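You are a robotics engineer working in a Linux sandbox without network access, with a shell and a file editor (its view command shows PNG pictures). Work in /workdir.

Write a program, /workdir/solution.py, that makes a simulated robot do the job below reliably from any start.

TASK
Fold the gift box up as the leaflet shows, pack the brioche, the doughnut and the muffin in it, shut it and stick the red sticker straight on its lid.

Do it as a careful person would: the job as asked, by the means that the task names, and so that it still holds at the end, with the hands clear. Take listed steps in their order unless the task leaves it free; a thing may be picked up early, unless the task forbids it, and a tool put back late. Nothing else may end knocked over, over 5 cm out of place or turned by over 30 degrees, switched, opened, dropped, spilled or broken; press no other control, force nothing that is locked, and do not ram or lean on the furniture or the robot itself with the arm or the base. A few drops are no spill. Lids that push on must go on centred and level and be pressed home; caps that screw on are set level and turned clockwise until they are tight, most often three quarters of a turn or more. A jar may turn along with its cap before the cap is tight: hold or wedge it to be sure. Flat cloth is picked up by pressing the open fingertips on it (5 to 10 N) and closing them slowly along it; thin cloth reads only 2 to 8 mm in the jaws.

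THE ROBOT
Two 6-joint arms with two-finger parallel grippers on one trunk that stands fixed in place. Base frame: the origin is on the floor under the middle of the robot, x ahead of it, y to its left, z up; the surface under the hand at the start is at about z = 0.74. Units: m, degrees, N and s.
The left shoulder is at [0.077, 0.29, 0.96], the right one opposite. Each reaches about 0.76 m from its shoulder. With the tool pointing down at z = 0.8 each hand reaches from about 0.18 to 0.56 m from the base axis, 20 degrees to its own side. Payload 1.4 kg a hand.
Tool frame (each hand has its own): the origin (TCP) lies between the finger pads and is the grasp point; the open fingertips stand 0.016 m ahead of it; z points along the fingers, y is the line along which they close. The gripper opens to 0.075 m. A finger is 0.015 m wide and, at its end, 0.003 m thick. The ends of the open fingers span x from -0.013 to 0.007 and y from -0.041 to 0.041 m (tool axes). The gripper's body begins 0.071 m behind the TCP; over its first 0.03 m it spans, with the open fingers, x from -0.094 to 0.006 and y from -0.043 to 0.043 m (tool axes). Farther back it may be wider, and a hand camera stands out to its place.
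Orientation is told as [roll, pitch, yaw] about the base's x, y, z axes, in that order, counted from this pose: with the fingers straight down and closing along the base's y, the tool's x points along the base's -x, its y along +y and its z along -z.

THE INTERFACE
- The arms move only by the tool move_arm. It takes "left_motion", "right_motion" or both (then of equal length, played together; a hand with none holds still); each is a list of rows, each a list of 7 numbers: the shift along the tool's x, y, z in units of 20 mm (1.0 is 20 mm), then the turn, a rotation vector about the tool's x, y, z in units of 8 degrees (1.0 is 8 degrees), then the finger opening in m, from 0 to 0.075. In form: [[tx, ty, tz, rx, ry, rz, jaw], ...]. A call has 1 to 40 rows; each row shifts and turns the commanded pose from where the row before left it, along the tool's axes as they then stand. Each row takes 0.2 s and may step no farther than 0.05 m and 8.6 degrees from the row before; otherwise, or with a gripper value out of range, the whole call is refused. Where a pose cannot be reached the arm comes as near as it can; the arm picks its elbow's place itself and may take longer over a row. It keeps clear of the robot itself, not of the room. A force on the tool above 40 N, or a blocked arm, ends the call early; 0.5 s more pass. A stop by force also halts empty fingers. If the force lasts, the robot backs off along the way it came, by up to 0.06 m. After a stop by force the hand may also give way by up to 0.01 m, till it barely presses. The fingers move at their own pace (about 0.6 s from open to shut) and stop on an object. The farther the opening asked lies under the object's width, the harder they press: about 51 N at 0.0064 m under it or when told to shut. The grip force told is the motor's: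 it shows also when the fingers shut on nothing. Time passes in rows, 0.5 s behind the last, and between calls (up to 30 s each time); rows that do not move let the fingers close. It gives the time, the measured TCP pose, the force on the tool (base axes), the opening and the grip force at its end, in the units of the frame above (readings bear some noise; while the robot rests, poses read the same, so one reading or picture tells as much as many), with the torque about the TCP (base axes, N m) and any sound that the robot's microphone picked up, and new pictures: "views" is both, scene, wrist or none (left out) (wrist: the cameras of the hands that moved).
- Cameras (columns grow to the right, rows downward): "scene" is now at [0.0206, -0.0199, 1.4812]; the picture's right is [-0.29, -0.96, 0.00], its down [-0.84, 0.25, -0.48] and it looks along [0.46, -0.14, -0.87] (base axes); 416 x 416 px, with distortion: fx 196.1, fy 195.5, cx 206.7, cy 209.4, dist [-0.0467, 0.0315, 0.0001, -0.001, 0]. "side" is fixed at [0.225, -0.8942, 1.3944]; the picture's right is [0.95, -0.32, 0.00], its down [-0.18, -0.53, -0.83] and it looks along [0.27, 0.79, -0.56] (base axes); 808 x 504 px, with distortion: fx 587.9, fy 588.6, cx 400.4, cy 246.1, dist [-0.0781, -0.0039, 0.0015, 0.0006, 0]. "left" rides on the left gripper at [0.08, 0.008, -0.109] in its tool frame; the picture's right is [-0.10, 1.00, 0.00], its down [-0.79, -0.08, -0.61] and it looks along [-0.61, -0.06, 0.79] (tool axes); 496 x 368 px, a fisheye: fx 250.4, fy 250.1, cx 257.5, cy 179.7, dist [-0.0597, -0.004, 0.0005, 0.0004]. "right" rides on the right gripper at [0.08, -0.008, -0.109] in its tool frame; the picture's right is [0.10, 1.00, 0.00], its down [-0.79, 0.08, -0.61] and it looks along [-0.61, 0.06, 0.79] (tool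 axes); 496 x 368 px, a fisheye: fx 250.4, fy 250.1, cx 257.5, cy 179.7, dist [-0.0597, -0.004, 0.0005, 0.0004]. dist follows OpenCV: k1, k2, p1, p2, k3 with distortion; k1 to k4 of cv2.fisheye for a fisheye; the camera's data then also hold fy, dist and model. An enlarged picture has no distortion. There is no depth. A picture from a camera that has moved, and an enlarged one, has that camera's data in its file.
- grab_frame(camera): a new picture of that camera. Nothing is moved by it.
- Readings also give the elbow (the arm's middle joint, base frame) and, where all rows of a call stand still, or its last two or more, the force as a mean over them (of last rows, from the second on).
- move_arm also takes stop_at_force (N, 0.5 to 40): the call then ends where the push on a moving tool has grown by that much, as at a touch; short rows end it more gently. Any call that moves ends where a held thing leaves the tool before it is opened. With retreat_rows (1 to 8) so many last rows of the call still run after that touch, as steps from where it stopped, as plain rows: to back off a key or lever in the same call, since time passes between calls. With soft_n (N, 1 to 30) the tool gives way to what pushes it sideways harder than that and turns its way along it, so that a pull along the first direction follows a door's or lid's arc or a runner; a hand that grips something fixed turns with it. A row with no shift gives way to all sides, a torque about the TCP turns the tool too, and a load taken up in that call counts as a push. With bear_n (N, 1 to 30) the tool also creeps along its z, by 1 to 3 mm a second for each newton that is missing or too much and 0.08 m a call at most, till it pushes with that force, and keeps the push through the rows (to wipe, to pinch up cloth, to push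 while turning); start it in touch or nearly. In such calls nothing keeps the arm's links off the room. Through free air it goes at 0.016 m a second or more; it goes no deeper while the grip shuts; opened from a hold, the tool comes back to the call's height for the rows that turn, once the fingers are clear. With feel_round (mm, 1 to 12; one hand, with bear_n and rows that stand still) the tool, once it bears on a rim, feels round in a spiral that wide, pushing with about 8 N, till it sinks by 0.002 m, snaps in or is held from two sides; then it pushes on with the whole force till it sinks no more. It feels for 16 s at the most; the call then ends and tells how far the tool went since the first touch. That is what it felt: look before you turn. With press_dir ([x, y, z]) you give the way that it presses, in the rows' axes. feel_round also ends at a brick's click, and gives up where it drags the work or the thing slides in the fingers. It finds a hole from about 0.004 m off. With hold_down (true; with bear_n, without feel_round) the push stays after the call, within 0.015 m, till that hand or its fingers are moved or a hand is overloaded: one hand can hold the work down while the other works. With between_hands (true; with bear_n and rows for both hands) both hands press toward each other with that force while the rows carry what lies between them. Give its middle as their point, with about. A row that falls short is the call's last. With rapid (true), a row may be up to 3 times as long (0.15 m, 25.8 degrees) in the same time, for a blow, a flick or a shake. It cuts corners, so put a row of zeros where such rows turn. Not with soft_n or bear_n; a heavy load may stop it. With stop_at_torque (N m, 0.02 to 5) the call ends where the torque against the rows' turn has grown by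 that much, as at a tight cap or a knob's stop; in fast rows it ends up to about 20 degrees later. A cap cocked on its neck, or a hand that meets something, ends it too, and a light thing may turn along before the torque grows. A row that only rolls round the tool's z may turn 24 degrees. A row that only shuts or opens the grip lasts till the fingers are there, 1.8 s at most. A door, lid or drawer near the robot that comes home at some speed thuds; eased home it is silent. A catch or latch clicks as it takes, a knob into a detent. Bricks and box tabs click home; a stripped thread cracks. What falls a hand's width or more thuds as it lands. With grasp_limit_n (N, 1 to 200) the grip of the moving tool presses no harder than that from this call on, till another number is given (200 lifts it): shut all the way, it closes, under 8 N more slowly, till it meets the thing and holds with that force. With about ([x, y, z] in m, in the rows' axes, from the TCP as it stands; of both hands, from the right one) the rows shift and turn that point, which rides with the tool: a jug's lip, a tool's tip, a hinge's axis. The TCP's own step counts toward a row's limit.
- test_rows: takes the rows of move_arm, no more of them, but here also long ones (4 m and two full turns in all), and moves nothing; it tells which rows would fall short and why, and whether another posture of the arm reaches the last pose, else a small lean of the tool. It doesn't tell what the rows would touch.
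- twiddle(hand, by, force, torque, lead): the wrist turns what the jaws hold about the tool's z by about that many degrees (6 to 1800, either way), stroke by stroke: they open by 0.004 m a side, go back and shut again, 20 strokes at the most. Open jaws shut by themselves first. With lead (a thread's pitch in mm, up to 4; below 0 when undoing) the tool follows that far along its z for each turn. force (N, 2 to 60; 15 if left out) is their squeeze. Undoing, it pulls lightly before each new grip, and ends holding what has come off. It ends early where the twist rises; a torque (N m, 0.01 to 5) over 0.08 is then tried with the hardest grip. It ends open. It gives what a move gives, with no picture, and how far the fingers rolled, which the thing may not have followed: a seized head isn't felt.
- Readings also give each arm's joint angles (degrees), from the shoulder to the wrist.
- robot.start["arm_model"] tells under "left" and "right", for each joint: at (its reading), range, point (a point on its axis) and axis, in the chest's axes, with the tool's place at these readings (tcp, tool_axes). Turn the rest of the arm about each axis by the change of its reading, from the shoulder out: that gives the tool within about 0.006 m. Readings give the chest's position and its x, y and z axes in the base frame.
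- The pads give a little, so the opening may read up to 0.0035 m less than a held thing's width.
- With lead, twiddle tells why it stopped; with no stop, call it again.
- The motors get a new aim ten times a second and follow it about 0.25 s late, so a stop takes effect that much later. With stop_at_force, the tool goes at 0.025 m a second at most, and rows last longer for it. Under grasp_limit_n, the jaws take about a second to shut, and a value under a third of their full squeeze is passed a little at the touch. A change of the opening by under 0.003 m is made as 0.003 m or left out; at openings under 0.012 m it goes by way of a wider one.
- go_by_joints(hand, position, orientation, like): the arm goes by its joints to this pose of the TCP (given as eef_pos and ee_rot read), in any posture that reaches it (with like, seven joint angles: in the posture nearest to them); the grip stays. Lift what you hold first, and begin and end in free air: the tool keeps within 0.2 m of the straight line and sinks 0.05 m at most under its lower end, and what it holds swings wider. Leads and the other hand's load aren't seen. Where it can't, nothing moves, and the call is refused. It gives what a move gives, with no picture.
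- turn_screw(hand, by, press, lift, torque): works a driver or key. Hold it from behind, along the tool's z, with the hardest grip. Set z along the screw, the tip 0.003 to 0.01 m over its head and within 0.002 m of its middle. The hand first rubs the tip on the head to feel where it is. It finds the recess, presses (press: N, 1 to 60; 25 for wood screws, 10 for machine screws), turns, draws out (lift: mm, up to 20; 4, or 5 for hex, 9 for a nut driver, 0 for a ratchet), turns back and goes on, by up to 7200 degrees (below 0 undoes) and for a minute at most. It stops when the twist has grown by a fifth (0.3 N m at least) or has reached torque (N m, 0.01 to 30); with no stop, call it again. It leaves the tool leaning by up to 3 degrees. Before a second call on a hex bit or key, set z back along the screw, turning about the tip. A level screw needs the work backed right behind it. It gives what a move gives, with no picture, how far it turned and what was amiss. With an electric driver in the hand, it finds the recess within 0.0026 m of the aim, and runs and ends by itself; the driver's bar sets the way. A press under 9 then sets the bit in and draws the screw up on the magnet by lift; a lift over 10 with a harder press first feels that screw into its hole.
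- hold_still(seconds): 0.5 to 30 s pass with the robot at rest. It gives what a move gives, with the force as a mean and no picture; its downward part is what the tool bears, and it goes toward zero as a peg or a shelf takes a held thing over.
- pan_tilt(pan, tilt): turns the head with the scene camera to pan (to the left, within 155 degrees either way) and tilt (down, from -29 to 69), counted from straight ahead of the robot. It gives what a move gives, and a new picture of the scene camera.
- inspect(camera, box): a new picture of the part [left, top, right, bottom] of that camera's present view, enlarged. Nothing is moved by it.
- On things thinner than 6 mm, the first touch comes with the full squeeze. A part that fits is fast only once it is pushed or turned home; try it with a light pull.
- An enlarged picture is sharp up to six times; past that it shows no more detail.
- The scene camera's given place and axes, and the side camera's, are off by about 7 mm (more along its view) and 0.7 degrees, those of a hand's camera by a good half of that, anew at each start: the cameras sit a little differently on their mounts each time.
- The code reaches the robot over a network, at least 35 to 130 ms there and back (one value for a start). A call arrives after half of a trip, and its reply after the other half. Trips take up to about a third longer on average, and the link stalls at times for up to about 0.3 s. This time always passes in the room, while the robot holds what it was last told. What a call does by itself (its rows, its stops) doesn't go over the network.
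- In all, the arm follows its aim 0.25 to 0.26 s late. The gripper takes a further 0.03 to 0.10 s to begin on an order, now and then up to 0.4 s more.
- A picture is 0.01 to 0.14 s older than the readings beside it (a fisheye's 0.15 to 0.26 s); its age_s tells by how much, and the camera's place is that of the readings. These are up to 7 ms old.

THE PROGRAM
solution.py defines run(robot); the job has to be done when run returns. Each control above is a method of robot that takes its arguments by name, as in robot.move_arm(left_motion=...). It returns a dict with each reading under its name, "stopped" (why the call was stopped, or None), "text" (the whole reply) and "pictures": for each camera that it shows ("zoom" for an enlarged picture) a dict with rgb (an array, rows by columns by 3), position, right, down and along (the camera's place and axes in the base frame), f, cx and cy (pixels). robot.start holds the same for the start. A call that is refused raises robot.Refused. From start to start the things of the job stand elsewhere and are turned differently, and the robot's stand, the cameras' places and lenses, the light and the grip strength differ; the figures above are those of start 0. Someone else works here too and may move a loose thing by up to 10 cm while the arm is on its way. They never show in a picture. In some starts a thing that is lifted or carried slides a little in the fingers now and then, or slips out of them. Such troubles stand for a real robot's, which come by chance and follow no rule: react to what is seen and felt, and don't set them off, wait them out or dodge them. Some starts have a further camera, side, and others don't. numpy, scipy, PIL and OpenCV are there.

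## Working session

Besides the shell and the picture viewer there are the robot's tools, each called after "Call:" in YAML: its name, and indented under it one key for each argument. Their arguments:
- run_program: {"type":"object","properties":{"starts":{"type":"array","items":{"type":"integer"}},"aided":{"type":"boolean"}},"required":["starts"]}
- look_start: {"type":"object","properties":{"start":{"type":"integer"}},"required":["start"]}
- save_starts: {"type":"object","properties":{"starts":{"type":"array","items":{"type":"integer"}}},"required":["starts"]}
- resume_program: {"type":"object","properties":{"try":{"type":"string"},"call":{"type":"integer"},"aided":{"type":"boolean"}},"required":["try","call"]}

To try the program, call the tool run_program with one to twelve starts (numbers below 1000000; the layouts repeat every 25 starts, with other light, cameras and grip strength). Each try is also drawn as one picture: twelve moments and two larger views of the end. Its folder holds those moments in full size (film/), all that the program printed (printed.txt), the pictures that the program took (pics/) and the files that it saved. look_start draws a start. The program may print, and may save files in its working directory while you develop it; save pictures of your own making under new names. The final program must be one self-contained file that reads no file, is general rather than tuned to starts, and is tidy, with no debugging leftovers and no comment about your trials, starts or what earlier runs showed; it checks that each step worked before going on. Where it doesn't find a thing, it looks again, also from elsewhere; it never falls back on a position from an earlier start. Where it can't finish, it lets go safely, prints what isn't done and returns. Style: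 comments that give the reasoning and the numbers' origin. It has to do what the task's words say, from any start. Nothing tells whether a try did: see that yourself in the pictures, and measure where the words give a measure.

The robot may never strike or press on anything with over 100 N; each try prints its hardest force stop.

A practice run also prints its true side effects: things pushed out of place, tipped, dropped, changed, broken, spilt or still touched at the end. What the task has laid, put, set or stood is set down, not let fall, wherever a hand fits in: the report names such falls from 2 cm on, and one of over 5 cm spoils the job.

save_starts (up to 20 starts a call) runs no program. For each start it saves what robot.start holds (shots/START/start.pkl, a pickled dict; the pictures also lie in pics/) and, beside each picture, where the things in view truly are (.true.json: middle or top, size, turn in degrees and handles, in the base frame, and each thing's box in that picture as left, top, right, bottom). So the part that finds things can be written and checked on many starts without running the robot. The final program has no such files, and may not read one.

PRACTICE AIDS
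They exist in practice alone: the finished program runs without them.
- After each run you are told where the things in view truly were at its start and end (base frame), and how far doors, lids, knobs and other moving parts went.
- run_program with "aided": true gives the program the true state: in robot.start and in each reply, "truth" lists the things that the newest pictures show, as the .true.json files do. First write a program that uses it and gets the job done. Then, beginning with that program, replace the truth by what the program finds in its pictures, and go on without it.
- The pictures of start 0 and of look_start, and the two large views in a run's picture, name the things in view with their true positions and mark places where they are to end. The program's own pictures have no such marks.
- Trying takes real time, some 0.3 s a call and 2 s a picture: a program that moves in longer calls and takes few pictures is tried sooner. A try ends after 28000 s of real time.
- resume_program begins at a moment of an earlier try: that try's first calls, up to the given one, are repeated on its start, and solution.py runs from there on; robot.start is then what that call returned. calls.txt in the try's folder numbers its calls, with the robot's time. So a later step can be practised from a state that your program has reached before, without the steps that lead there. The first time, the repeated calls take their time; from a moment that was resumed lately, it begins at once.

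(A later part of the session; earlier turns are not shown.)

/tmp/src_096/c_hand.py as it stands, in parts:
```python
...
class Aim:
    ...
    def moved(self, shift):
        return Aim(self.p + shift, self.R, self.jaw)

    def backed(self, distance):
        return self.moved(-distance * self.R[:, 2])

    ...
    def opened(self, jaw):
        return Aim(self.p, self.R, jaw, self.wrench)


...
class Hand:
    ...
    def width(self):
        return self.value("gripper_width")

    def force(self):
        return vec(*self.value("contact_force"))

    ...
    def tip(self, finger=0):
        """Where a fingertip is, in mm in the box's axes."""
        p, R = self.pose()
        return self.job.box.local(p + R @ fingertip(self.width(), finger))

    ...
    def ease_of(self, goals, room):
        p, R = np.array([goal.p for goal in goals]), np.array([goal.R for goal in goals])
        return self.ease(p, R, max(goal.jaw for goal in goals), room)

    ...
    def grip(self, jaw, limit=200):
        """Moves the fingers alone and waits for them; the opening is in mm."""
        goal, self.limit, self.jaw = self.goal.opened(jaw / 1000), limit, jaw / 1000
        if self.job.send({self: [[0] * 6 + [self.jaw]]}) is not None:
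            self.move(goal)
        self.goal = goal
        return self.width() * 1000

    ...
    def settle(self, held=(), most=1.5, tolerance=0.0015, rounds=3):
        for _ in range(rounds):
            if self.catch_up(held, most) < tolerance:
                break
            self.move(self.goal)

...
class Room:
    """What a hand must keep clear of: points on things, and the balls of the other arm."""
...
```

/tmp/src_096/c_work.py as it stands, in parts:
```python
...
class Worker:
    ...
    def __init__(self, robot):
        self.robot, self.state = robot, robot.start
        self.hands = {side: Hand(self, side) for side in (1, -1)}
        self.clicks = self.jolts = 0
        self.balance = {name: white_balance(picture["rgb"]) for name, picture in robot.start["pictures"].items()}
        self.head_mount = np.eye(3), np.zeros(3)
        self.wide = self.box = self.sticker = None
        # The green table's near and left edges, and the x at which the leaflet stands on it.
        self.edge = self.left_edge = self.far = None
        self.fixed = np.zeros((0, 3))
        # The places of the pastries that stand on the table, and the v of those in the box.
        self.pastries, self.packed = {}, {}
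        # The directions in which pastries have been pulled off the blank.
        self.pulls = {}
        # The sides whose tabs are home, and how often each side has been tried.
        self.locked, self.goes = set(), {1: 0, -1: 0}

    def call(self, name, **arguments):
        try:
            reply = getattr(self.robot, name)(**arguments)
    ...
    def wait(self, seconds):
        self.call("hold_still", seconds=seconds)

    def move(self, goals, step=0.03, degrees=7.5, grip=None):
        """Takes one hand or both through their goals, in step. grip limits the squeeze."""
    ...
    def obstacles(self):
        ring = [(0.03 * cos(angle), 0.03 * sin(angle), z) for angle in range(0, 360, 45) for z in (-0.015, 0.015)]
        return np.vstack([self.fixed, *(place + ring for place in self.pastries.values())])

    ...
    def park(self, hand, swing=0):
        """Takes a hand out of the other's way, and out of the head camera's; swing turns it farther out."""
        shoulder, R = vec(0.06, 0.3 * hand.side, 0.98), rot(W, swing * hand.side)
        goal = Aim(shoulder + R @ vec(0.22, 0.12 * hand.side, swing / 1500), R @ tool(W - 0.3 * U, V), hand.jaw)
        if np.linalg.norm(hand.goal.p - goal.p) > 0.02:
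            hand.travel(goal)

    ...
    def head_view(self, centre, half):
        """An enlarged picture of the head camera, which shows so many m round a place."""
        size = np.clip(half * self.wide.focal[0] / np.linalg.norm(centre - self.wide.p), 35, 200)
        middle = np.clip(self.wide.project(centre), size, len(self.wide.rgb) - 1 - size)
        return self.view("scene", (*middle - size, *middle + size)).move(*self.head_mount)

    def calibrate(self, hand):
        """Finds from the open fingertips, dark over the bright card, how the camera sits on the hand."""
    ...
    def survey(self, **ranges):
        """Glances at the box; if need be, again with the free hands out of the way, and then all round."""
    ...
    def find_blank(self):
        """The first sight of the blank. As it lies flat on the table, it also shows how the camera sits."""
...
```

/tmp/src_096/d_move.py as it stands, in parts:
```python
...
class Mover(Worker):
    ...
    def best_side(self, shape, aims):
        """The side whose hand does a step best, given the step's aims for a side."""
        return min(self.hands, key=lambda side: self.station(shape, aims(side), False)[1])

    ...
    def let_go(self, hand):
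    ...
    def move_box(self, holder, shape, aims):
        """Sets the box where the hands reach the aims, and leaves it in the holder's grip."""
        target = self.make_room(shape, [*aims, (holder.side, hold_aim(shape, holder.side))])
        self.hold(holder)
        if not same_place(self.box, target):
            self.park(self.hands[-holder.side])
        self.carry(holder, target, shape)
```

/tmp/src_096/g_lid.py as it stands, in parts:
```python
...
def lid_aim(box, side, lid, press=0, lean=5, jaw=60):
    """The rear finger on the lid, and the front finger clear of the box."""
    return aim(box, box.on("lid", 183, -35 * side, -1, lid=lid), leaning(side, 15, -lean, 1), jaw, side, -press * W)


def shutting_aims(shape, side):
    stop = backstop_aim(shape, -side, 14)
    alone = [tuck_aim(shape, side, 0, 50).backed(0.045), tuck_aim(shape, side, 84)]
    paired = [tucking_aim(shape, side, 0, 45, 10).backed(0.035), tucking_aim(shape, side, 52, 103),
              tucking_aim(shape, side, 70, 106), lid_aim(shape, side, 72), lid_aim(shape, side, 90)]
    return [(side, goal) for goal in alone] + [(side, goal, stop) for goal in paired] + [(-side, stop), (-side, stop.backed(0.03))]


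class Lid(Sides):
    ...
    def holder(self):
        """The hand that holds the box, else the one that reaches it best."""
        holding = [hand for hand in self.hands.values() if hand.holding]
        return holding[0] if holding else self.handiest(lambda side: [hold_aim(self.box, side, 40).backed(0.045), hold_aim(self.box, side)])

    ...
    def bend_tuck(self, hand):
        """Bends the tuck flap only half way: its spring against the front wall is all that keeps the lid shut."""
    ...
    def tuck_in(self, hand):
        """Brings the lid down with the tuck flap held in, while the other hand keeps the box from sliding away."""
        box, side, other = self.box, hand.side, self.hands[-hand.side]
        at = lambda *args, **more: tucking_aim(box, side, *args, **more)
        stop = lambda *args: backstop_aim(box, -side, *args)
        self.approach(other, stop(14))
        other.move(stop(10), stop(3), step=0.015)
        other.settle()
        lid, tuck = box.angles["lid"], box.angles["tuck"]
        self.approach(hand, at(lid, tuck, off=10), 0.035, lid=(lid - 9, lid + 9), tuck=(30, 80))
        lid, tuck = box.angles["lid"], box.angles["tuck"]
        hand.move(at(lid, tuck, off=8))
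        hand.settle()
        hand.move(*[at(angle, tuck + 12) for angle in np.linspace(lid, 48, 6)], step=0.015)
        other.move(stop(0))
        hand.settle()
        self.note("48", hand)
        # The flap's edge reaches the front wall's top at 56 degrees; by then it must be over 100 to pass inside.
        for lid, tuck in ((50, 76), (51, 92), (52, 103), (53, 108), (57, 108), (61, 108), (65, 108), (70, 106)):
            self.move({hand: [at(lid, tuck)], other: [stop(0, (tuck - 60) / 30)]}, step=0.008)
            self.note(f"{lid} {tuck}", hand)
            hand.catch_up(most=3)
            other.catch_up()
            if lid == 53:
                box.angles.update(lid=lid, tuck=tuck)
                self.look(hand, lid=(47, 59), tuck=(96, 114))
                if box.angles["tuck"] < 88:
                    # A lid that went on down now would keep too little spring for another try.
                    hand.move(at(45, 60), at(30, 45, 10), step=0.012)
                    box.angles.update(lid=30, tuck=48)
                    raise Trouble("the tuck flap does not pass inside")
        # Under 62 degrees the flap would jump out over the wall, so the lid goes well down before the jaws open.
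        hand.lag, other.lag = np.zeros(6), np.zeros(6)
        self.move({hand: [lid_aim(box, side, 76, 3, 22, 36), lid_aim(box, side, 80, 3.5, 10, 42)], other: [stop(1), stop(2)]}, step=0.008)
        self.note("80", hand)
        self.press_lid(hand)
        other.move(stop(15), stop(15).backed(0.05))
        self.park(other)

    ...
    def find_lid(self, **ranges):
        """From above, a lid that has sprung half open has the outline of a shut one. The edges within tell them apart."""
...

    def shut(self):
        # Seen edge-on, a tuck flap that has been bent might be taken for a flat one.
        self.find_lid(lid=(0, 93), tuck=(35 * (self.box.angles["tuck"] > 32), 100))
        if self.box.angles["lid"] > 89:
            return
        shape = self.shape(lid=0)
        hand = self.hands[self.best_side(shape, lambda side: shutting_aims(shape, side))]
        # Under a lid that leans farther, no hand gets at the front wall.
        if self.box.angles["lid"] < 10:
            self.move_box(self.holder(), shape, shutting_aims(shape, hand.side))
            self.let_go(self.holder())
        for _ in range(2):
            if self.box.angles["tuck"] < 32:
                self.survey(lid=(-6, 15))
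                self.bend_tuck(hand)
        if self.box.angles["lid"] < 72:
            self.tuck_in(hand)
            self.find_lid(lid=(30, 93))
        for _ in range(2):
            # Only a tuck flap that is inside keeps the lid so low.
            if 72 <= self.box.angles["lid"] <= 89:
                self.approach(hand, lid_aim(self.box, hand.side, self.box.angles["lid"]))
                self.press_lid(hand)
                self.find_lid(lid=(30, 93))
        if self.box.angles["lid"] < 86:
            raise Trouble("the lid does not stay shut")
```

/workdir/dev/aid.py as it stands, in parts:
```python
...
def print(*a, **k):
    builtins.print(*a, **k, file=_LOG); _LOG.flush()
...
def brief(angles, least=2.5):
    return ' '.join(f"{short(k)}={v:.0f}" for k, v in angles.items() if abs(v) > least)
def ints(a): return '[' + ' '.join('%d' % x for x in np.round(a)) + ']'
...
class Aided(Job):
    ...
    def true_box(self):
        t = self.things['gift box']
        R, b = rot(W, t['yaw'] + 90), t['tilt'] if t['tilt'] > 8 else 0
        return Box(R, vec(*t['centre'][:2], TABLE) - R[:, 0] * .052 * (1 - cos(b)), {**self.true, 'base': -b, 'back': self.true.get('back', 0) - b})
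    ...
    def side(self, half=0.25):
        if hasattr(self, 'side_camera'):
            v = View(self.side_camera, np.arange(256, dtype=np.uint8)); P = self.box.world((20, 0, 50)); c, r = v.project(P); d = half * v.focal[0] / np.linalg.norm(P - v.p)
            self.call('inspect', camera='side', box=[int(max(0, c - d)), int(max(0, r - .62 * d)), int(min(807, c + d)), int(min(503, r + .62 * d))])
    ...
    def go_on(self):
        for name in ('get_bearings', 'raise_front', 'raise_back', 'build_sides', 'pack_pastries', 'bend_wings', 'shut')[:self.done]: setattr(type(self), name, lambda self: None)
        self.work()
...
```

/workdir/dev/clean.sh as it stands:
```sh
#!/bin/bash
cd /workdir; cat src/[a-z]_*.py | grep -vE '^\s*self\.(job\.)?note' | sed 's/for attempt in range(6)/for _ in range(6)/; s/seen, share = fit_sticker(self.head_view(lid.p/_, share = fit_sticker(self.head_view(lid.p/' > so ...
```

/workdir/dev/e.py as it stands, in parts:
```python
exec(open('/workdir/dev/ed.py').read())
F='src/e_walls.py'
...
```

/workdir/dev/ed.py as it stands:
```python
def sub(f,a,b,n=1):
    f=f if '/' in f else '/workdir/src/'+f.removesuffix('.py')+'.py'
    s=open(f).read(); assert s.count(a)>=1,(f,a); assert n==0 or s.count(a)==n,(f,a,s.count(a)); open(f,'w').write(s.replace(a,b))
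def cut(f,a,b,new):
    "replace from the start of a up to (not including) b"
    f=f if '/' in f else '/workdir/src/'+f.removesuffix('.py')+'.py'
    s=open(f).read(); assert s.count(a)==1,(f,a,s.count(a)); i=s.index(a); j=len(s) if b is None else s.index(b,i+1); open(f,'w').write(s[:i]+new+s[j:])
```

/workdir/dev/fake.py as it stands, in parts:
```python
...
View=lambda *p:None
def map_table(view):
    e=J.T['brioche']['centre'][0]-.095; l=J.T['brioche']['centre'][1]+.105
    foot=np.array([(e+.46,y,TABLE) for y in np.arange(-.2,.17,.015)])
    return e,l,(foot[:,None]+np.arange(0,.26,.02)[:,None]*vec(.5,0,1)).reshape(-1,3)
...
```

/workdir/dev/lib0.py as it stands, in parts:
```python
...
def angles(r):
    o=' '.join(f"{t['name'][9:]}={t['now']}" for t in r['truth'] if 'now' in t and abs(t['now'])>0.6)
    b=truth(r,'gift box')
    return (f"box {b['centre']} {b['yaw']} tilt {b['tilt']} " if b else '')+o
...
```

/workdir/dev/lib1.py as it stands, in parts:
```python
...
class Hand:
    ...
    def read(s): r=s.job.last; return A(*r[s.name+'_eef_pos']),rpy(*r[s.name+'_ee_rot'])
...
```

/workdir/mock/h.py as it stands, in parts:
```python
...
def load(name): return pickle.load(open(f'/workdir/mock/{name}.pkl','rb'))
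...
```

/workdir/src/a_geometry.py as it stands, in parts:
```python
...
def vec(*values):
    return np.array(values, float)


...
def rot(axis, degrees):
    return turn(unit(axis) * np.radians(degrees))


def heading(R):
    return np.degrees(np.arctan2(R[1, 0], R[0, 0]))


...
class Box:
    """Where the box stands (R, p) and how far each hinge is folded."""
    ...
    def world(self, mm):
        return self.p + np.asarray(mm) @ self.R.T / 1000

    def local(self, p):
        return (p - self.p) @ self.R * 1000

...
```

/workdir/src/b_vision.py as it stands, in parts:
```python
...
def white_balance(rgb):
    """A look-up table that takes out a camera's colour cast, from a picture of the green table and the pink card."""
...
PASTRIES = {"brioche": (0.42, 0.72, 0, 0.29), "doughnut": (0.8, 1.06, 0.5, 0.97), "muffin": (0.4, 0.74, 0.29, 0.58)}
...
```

View /workdir/dev/m.png

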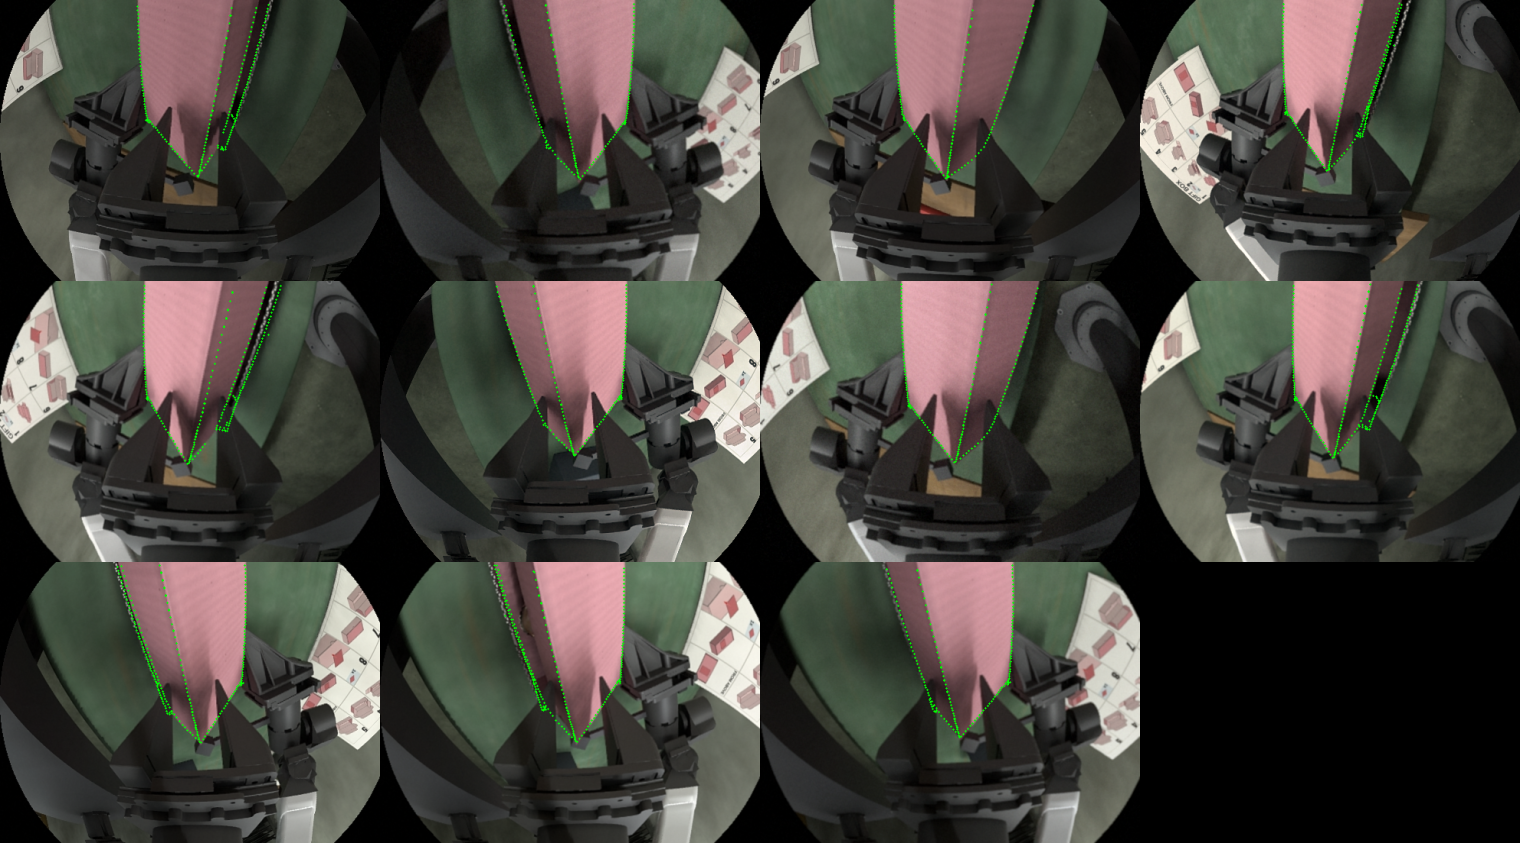

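```bash
cd /workdir; export OMP_NUM_THREADS=1 OPENBLAS_NUM_THREADS=1
cat > /tmp/e5.py <<'E'
exec(open('/workdir/dev/ed.py').read())
cut('g_lid.py','    def shut(self):','        if self.box.angles["lid"] < 72:\n            self.tuck_in','''    def shutter(self):
        """The hand that brings the lid down best where the box stands. One that has failed at it gives way to the other."""
        room = Room(self.obstacles())

        def margin(side):
            aims = shutting_aims(self.box, side)[3:]
            return min(12, *(self.hands[who].ease_of([goal], room)[0] for who, goal, *_ in aims)) - 4 * self.shuts[side]

        return self.hands[max(self.hands, key=margin)]

    def shut(self):
        if self.box.angles["tuck"] > 32:
            # Seen edge-on, a tuck flap that has been bent might be taken for a flat one.
            self.find_lid(lid=(0, 93), tuck=(35, 100))
        else:
            self.survey()
        if self.box.angles["lid"] > 89:
            return
        if self.box.angles["lid"] < 10 or self.box.angles["tuck"] < 32:
            shape = self.shape(lid=0)
            hand = self.hands[self.best_side(shape, lambda side: shutting_aims(shape, side))]
            self.move_box(self.holder(), shape, shutting_aims(shape, hand.side))
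            self.let_go(self.holder())
        else:
            # Under a lid that leans forward, no hand gets at the front wall to move the box.
            hand = self.shutter()
        self.shuts[hand.side] += 1
        for _ in range(2):
            if self.box.angles["tuck"] < 32:
                self.survey(lid=(-6, 15), tuck=(0, 80))
            if self.box.angles["tuck"] < 32:
                self.bend_tuck(hand)
''')
sub('g_lid.py','lid=(lid - 9, lid + 9), tuck=(30, 80))','lid=(lid - 9, lid + 9), tuck=(30, max(80, tuck + 12)))')
sub('g_lid.py','self.move({hand: [at(lid, tuck)], other: [stop(0, (tuck - 60) / 30)]}, step=0.008)','self.move({hand: [at(lid, max(tuck, rest + 12))], other: [stop(0, (tuck - 60) / 30)]}, step=0.008)')
sub('g_lid.py','''        lid, tuck = box.angles["lid"], box.angles["tuck"]
        hand.move(at(lid, tuck, off=8))
        hand.settle()
        hand.move(*[at(angle, tuck + 12) for angle''','''        lid, rest = box.angles["lid"], min(box.angles["tuck"], 90)
        hand.move(at(lid, rest, off=8))
        hand.settle()
        hand.move(*[at(angle, rest + 12) for angle''')
sub('c_work.py','''        self.locked, self.goes = set(), {1: 0, -1: 0}
''','''        self.locked, self.goes = set(), {1: 0, -1: 0}
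        # How often each hand has set about shutting the lid.
        self.shuts = {1: 0, -1: 0}
''')
E
cp src/g_lid.py /tmp/g_lid_096.py; python3 /tmp/e5.py
cat > dev/x2.py <<'E'
import glob, json
def pic(run,n):
    f=glob.glob(f'/workdir/runs/{run}/pics/{n}*.png')[0]; d=json.load(open(f[:-4]+'.json')); d['rgb']=cv2.imread(f)[...,::-1].copy(); return d
def setup(j,run):
    j.balance={c:white_balance(pic(run,'000_'+c)['rgb']) for c in ('scene','left','right')}
    j.wide=View(pic(run,'001'),j.balance['scene'])
    try: j.side_camera=pic(run,'000_side')
    except IndexError: pass
    q=['004','005','006']; j.head_view=lambda *a: View(pic(run,q.pop(0)),j.balance['scene']).move(*j.head_mount); j.balls=lambda:(np.array([[0,0,-5.]]),np.array([.01]))
    j.find_blank(); j.edge,j.left_edge,leaf=map_table(j.head_view()); j.far=leaf[:,0].min(); del j.head_view, j.balls
    return leaf
def experiment(j,L,R):
    leaf=setup(j,'097_start329'); j.call('grab_frame',camera='scene')
    j.fixed=np.vstack([leaf,Box(rot(W,-14),vec(.267,-.427,.815)).world(np.mgrid[-35:111:14.5,-60:61:15,-75:1:25].reshape(3,-1).T)])
    j.box=j.true_box(); j.call('grab_frame',camera='right'); j.call('grab_frame',camera='left'); j.side(0.16); j.head_view(j.box.p,.2); j.box=j.true_box()
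    def show(t): print(t,j.true_box().p*1000,heading(j.true_box().R),j.things['gift box'].get('tilt'),brief(j.true),[(n,ints(j.true_box().local(vec(*j.things[n]['centre'])))) for n in PASTRIES if n in j.things],'tips',ints(R.tip(1)),ints(R.tip(-1)),ints(L.tip()),R.width(),R.force(),L.force())
    show('start')
    j.wait(6); j.side(0.16); show('held')
    R.jaw=.06; R.move(R.goal.moved(.06*W).opened(.06),step=.012); j.side(0.16); show('up'); j.park(R); j.side(0.16); show('parked')
    L.move(L.goal.moved(.013*j.box.R[:,0]),L.goal.moved(.013*j.box.R[:,0]).backed(.05)); j.park(L); j.side(0.16); show('both parked')
    j.box=j.true_box(); j.box.angles['base']=0
    for h in (L,R): h.grip(75); j.calibrate(h)
    j.packed={n:0 for n in PASTRIES}; j.shuts[-1]=1; j.done=6; j.last=6; j.tries=3; j.go_on()
_run=run
def run(robot):
    robot.start.setdefault('pictures',{}); _run(robot)
E
dev/mk.sh dev/x2.py; python3 dev/fake.py 4 | tail -3
```

```text
Done.
  641s cpu 57 pastry moves 3 slides 3 costs 1:5.1 1:0.0 2:5.6 2:0.0 3:5.9 3:6.8 3:1.5 3:1.5 3:4.5 3:7.7 3:0.8 3:0.8 4:4.8 4:4.8 5:2.0 5:2.0 6:7.2 7:4.6 7:0.0
  bad {('things', 'r', 'label', 'take_sticker'): -2}
```

Call:
resume_program:
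  try: "097_start329"
  call: 679
  aided: true

```text
start 329: the program ran to its end; ended at 1114 s after 62 calls; force stops 0; side effects: none; picture: runs/098_start329/film.png
truly, at the start (base frame, m): gift box middle [0.366, -0.069, 0.741], turned -77.0 degrees; brioche middle [0.295, 0.195, 0.757]; gift box inside top [0.37, -0.068, 0.742], turned -77.0 degrees; doughnut middle [0.386, 0.196, 0.758]; muffin middle [0.475, 0.192, 0.758]; red sticker middle [0.267, -0.427, 0.815], turned -104.0 degrees; label feeder middle [0.314, -0.438, 0.777], turned -104.0 degrees; gift box left inner wall middle [0.321, 0.13, 0.741], turned to 0.0 degrees (shut 90.0, open 0.0); gift box left wall top middle [0.328, 0.101, 0.741], turned to 0.0 degrees (shut 90.0, open 0.0); gift box left outer wall middle [0.335, 0.072, 0.741], turned to 0.0 degrees (shut 90.0, open 0.0); gift box left front ear middle [0.26, 0.047, 0.741], turned to -0.0 degrees (shut 90.0, open 0.0); gift box left back ear middle [0.413, 0.081, 0.741], turned to 0.0 degrees (shut 90.0, open 0.0); gift box right inner wall middle [0.411, -0.268, 0.741], turned to 0.0 degrees (shut 90.0, open 0.0); gift box right front ear middle [0.32, -0.219, 0.741], turned to -0.0 degrees (shut 90.0, open 0.0); cocoa bun packet middle [0.355, -0.74, 0.819], turned -90.0 degrees; gift box left lid wing middle [0.494, 0.092, 0.741], turned to 0.0 degrees (shut 90.0, open 0.0)
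truly, at the end (base frame, m): gift box middle [0.282, -0.08, 0.741], turned -94.0 degrees; brioche middle [0.277, -0.147, 0.759]; gift box inside top [0.286, -0.08, 0.742], turned -94.0 degrees; doughnut middle [0.293, -0.089, 0.76]; muffin middle [0.286, -0.028, 0.76]; red sticker middle [0.267, -0.427, 0.815], turned -104.0 degrees; label feeder middle [0.314, -0.438, 0.777], turned -104.0 degrees; gift box right wall top middle [0.273, -0.194, 0.797], turned to 88.5 degrees (shut 90.0, open 0.0); gift box right outer wall middle [0.273, -0.196, 0.769], turned to 89.5 degrees (shut 90.0, open 0.0); gift box right inner wall middle [0.274, -0.191, 0.77], turned to 91.3 degrees (shut 90.0, open 0.0); gift box right lid wing middle [0.274, -0.185, 0.774], turned to 95.9 degrees (shut 90.0, open 0.0); gift box lid middle [0.282, -0.08, 0.795], turned to 91.1 degrees (shut 90.0, open 0.0); cocoa bun packet middle [0.355, -0.74, 0.819], turned -90.0 degrees; gift box back wall middle [0.334, -0.084, 0.769], turned to 91.2 degrees (shut 90.0, open 0.0); gift box front wall middle [0.23, -0.076, 0.769], turned to 89.2 degrees (shut 90.0, open 0.0); gift box tuck flap middle [0.232, -0.076, 0.768], turned to 88.4 degrees (shut 90.0, open 0.0)
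truly, parts that move: gift box left inner wall turns from 90 (shut) to 0 (open) degrees: 0 at the start, -0.2 to 110 on the way, 93.4 at the end; gift box left wall top turns from 90 (shut) to 0 (open) degrees: 0 at the start, -0.3 to 87.2 on the way, 85.8 at the end; gift box left outer wall turns from 90 (shut) to 0 (open) degrees: 0 at the start, -2.3 to 90.8 on the way, 89.5 at the end; gift box left front ear turns from 90 (shut) to 0 (open) degrees: -0 at the start, -1.6 to 161.2 on the way, 89.5 at the end; gift box left back ear turns from 90 (shut) to 0 (open) degrees: 0 at the start, -3 to 149.9 on the way, 89.5 at the end; gift box right inner wall turns from 90 (shut) to 0 (open) degrees: 0 at the start, 0 to 108.5 on the way, 91.3 at the end; gift box right front ear turns from 90 (shut) to 0 (open) degrees: -0 at the start, -0.1 to 158.7 on the way, 89.5 at the end; gift box left lid wing turns from 90 (shut) to 0 (open) degrees: 0 at the start, 0 to 172 on the way, 95.8 at the end
```

```bash
cd /workdir; cut -c1-420 runs/098_start329/log.txt; ls runs/098_start329/pics | grep png | tr '\n' ' '; python3 - <<'E'
import glob,cv2,numpy as np
fs=sorted(glob.glob('/workdir/runs/098_start329/pics/*.png'))[:9]
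ims=[]
for f in fs:
    im=cv2.imread(f); h,w=im.shape[:2]; s=min(500/w,370/h); im=cv2.resize(im,None,fx=s,fy=s,interpolation=cv2.INTER_AREA); im=np.pad(im,((0,371-im.shape[0]),(0,501-im.shape[1]),(0,0)))
    cv2.putText(im,f.split('/')[-1][:-4],(2,14),0,0.5,(0,255,255),1); ims.append(im)
cv2.imwrite('/workdir/dev/m.png',np.vstack([np.hstack(ims[i:i+3]) for i in range(0,9,3)]))
E
dev/clean.sh
```

```text
start [306. -11. 740.] -5.0 0 front=90 back=91 lid=68 tuck=120 feL=90 beL=90 innerL=93 outerL=90 topL=86 wingL=96 [('brioche', '[0 -66 19]'), ('doughnut', '[11 -7 20]'), ('muffin', '[0 52 20]')] tips [-48 65 70] [13 69 83] [72 34 33] 0.0618 [-1.3  0.2  8.8] [-0.1  0.3 -0.4]
held [306. -11. 740.] -5.0 0 front=90 back=91 lid=68 tuck=120 feL=90 beL=90 innerL=93 outerL=90 topL=86 wingL=96 [('brioche', '[0 -66 19]'), ('doughnut', '[11 -7 20]'), ('muffin', '[0 52 20]')] tips [-48 65 70] [13 69 82] [73 35 33] 0.0618 [-0.6  0.6 10.5] [ 0.7 -0.9 -0.6]
up [292. -27. 740.] -5.0 0 front=90 back=91 lid=49 tuck=101 feL=90 beL=90 innerL=93 outerL=90 topL=86 wingL=96 [('brioche', '[0 -66 19]'), ('doughnut', '[11 -7 20]'), ('muffin', '[-1 52 20]')] tips [-63 44 99] [-5 49 104] [73 34 33] 0.0589 [-0.9 -0.1 -0.7] [-0.9 -0.1 -1.2]
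#10 1046s HEAL [-4.  -6.   1.8] [-3.9 -6.5  1.3]  
parked [282. -85. 740.] -3.0000000000000004 0 front=90 back=91 lid=41 tuck=81 feL=90 beL=90 innerL=93 outerL=90 topL=86 wingL=96 [('brioche', '[0 -67 19]'), ('doughnut', '[11 -8 20]'), ('muffin', '[0 52 20]')] tips [11 -382 226] [16 -440 227] [73 35 34] 0.0589 [ 1.4 -0.1  1.2] [-0.2  0.8 -1. ]
both parked [282. -85. 740.] -3.0000000000000004 0 front=90 back=91 lid=41 tuck=81 feL=90 beL=90 innerL=93 outerL=90 topL=86 wingL=96 innerR=91 outerR=90 topR=88 wingR=96 [('brioche', '[0 -67 19]'), ('doughnut', '[11 -8 20]'), ('muffin', '[0 52 20]')] tips [11 -382 226] [16 -440 227] [-55 428 228] 0.0589 [ 0.4 -0.6  0.5] [0.1 0.2 0.2]
#19 1055s mount left [ 5.1 -0.1 -4.7] [-0.1  0.   0.2]  
#23 1058s mount right [-6.7  0.8  5.9] [ 0.1  0.  -0.1]  
== #23 1058s real 47s STEP 0 find the things try 0
== #23 1058s real 47s STEP 1 raise the front wall try 0
== #23 1058s real 47s STEP 2 raise the back wall try 0
== #23 1058s real 47s STEP 3 build the side walls try 0
== #23 1058s real 47s STEP 4 pack the pastries try 0
== #23 1058s real 47s STEP 5 bend the lid's wings try 0
== #23 1058s real 47s STEP 6 shut the lid try 0
#24   survey share 0.62 sd [0.5 0.5 2.7] moved [3 -4 0] off[3 -4] -0.4 lid=41(41) tuck=79(81)
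#25   survey share 0.63 sd [0.5 0.5 2.9] moved [4 -4 0] off[4 -4] -0.4 lid=41(41) tuck=81(81)
#26   survey share 0.65 sd [0.5 0.5 2.7] moved [4 -5 0] off[4 -5] -0.4 lid=42(41) tuck=83(81)
#27 1058s lid 41 tuck 79 err[4 1 3] w=75.1 F[1 -1 0] box[0 0 1] 0 t0 front=90 back=91 lid=41 tuck=81 feL=90 beL=90 innerL=93 outerL=90 topL=86 wingL=96 innerR=91 outerR=90 topR=88 wingR=96
#30   look right share 0.76 d [8 -8 10] [1 5 -3] sd [1.6 1.3 2.3] 
#35   look left share 0.75 d [1 -1 0] [0 0 4] sd [3.7 4.5 4. ] lid=40(41) tuck=72(81)
#43 1082s 48 err[-1 0 1] w=42.0 F[1 -1 0] box[4 2 1] 1 t0 front=90 back=91 lid=49 tuck=86 feL=90 beL=90 innerL=93 outerL=90 topL=86 wingL=96 innerR=91 outerR=90 topR=88 wingR=96
#44 1083s 50 76 err[-1 1 1] w=42.0 F[0 0 0] box[3 2 1] 1 t0 front=90 back=91 lid=51 tuck=86 feL=90 beL=90 innerL=93 outerL=90 topL=86 wingL=96 innerR=91 outerR=90 topR=88 wingR=96
#45 1084s 51 92 err[0 2 2] w=39.1 F[0 0 1] box[1 2 1] 0 t0 front=90 back=91 lid=52 tuck=92 feL=90 beL=90 innerL=93 outerL=90 topL=86 wingL=96 innerR=91 outerR=90 topR=88 wingR=96
#46 1086s 52 103 err[0 2 4] w=36.0 F[-1 -1 1] box[0 2 1] 0 t0 front=90 back=91 lid=53 tuck=104 feL=90 beL=90 innerL=93 outerL=90 topL=86 wingL=96 innerR=91 outerR=90 topR=88 wingR=96
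#47 1087s 53 108 err[1 1 0] w=36.2 F[-2 1 1] box[0 2 1] 0 t0 front=90 back=91 lid=56 tuck=112 feL=90 beL=90 innerL=93 outerL=90 topL=86 wingL=96 innerR=91 outerR=90 topR=88 wingR=96
#50 1089s 57 108 err[1 -1 -5] w=36.2 F[-1 -1 1] box[0 2 1] 0 t0 front=90 back=91 lid=62 tuck=113 feL=90 beL=90 innerL=93 outerL=90 topL=86 wingL=96 innerR=91 outerR=90 topR=88 wingR=96
#51 1090s 61 108 err[1 -1 -1] w=36.0 F[-2 -2 1] box[0 2 1] 0 t0 front=90 back=91 lid=62 tuck=113 feL=90 beL=90 innerL=93 outerL=90 topL=86 wingL=96 innerR=91 outerR=90 topR=88 wingR=96
#52 1091s 65 108 err[2 -1 4] w=36.0 F[0 -3 0] box[1 1 1] 0 t0 front=90 back=91 lid=64 tuck=113 feL=90 beL=90 innerL=93 outerL=90 topL=86 wingL=96 innerR=91 outerR=90 topR=88 wingR=96
#53 1092s 70 106 err[4 0 18] w=36.0 F[-1 -2 0] box[1 2 1] 0 t0 front=90 back=91 lid=58 tuck=113 feL=90 beL=90 innerL=93 outerL=90 topL=86 wingL=96 innerR=91 outerR=90 topR=88 wingR=96
#54 1093s 80 err[3 1 -3] w=42.0 F[0 2 2] box[1 3 1] 0 t0 front=90 back=91 lid=81 tuck=97 feL=90 beL=90 innerL=93 outerL=90 topL=86 wingL=96 innerR=91 outerR=90 topR=88 wingR=96
#56 1101s 90 err[8 5 0] w=60.0 F[-1 0 3] box[0 4 1] -1 t0 front=89 back=91 lid=91 tuck=88 feL=90 beL=90 innerL=93 outerL=90 topL=86 wingL=96 innerR=91 outerR=90 topR=88 wingR=96
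#61   survey share 0.70 sd [0.5 0.4 2.6] moved [0 7 1] off[4 -3] -0.6 lid=96(91)
#62 1113s lid 95 tuck 88 err[1 0 1] w=60.0 F[0 0 1] box[0 0 1] 1 t0 front=89 back=91 lid=91 tuck=88 feL=90 beL=90 innerL=93 outerL=90 topL=86 wingL=96 innerR=91 outerR=90 topR=88 wingR=96
== #62 1113s real 131s STEP 7 stick the sticker on try 0
== END #62 1113s real 131s front=89 back=91 lid=91 tuck=88 feL=90 beL=90 innerL=93 outerL=90 topL=86 wingL=96 innerR=91 outerR=90 topR=88 wingR=96
738_scene.png 739_right.png 740_left.png 741_zoom.png 742_zoom.png 744_zoom.png 746_zoom.png 749_zoom.png 752_zoom.png 755_left.png 756_zoom.png 759_right.png 760_zoom.png 761_zoom.png 762_zoom.png 763_zoom.png 764_zoom.png 767_right.png 772_left.png 787_left.png 799_zoom.png 800_zoom.png built 2564
undefined set()
attrs set()
```

View /workdir/dev/m.png

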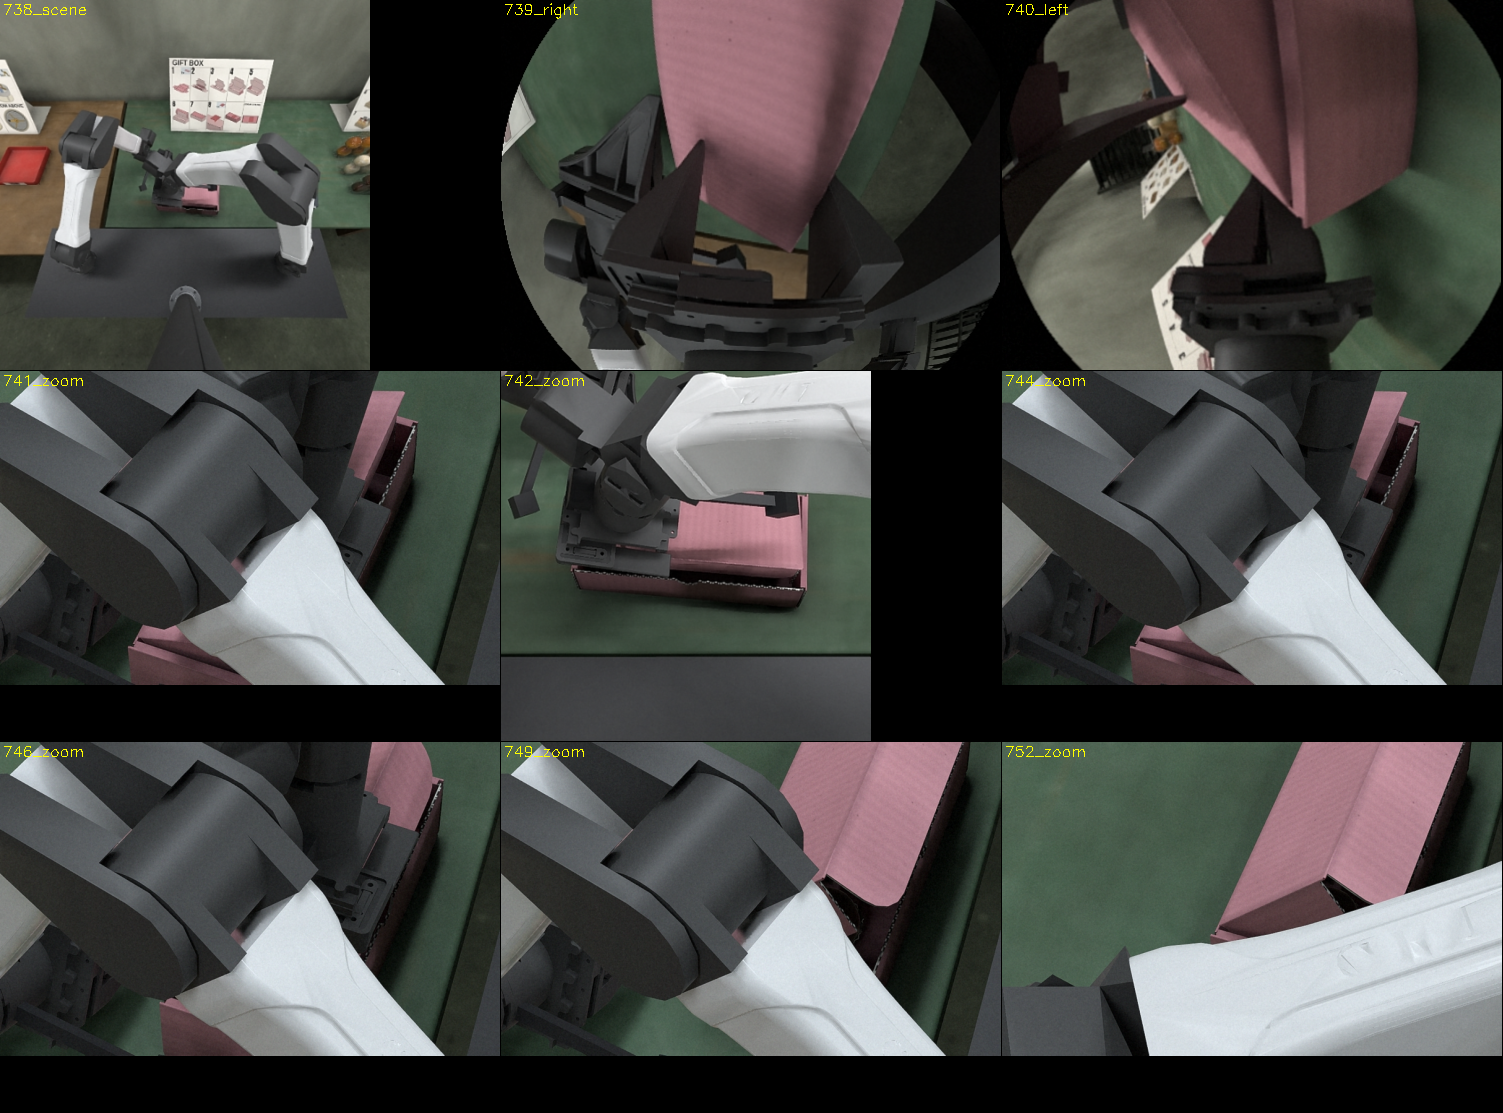

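```bash
cd /workdir; cat > /tmp/e6.py <<'E'
exec(open('/workdir/dev/ed.py').read())
sub('g_lid.py','(65, 108), (70, 106)):','(65, 108), (68, 106)):')
sub('g_lid.py','''so the lid goes well down before the jaws open.
''','''so the lid goes well down before the jaws open.
        # The hand rights itself meanwhile: the front fingertip then passes 9 mm over the wall, and is not caught inside it.
''')
sub('g_lid.py','lid_aim(box, side, 76, 3, 22, 36), lid_aim(box, side, 80, 3.5, 10, 42)','lid_aim(box, side, 76, 3, 15, 36), lid_aim(box, side, 80, 3.5, 8, 42)')
E
python3 /tmp/e6.py; dev/clean.sh; cp solution.py /tmp/solution_099.py; rm -rf /tmp/src_099; cp -r src /tmp/src_099; grep -n "open(\|pickle\|truth\|note" solution.py
```

```text
built 2565
undefined set()
attrs set()
763:    """One arm. It makes up for the soft joints and for the gap between reading and truth."""
```

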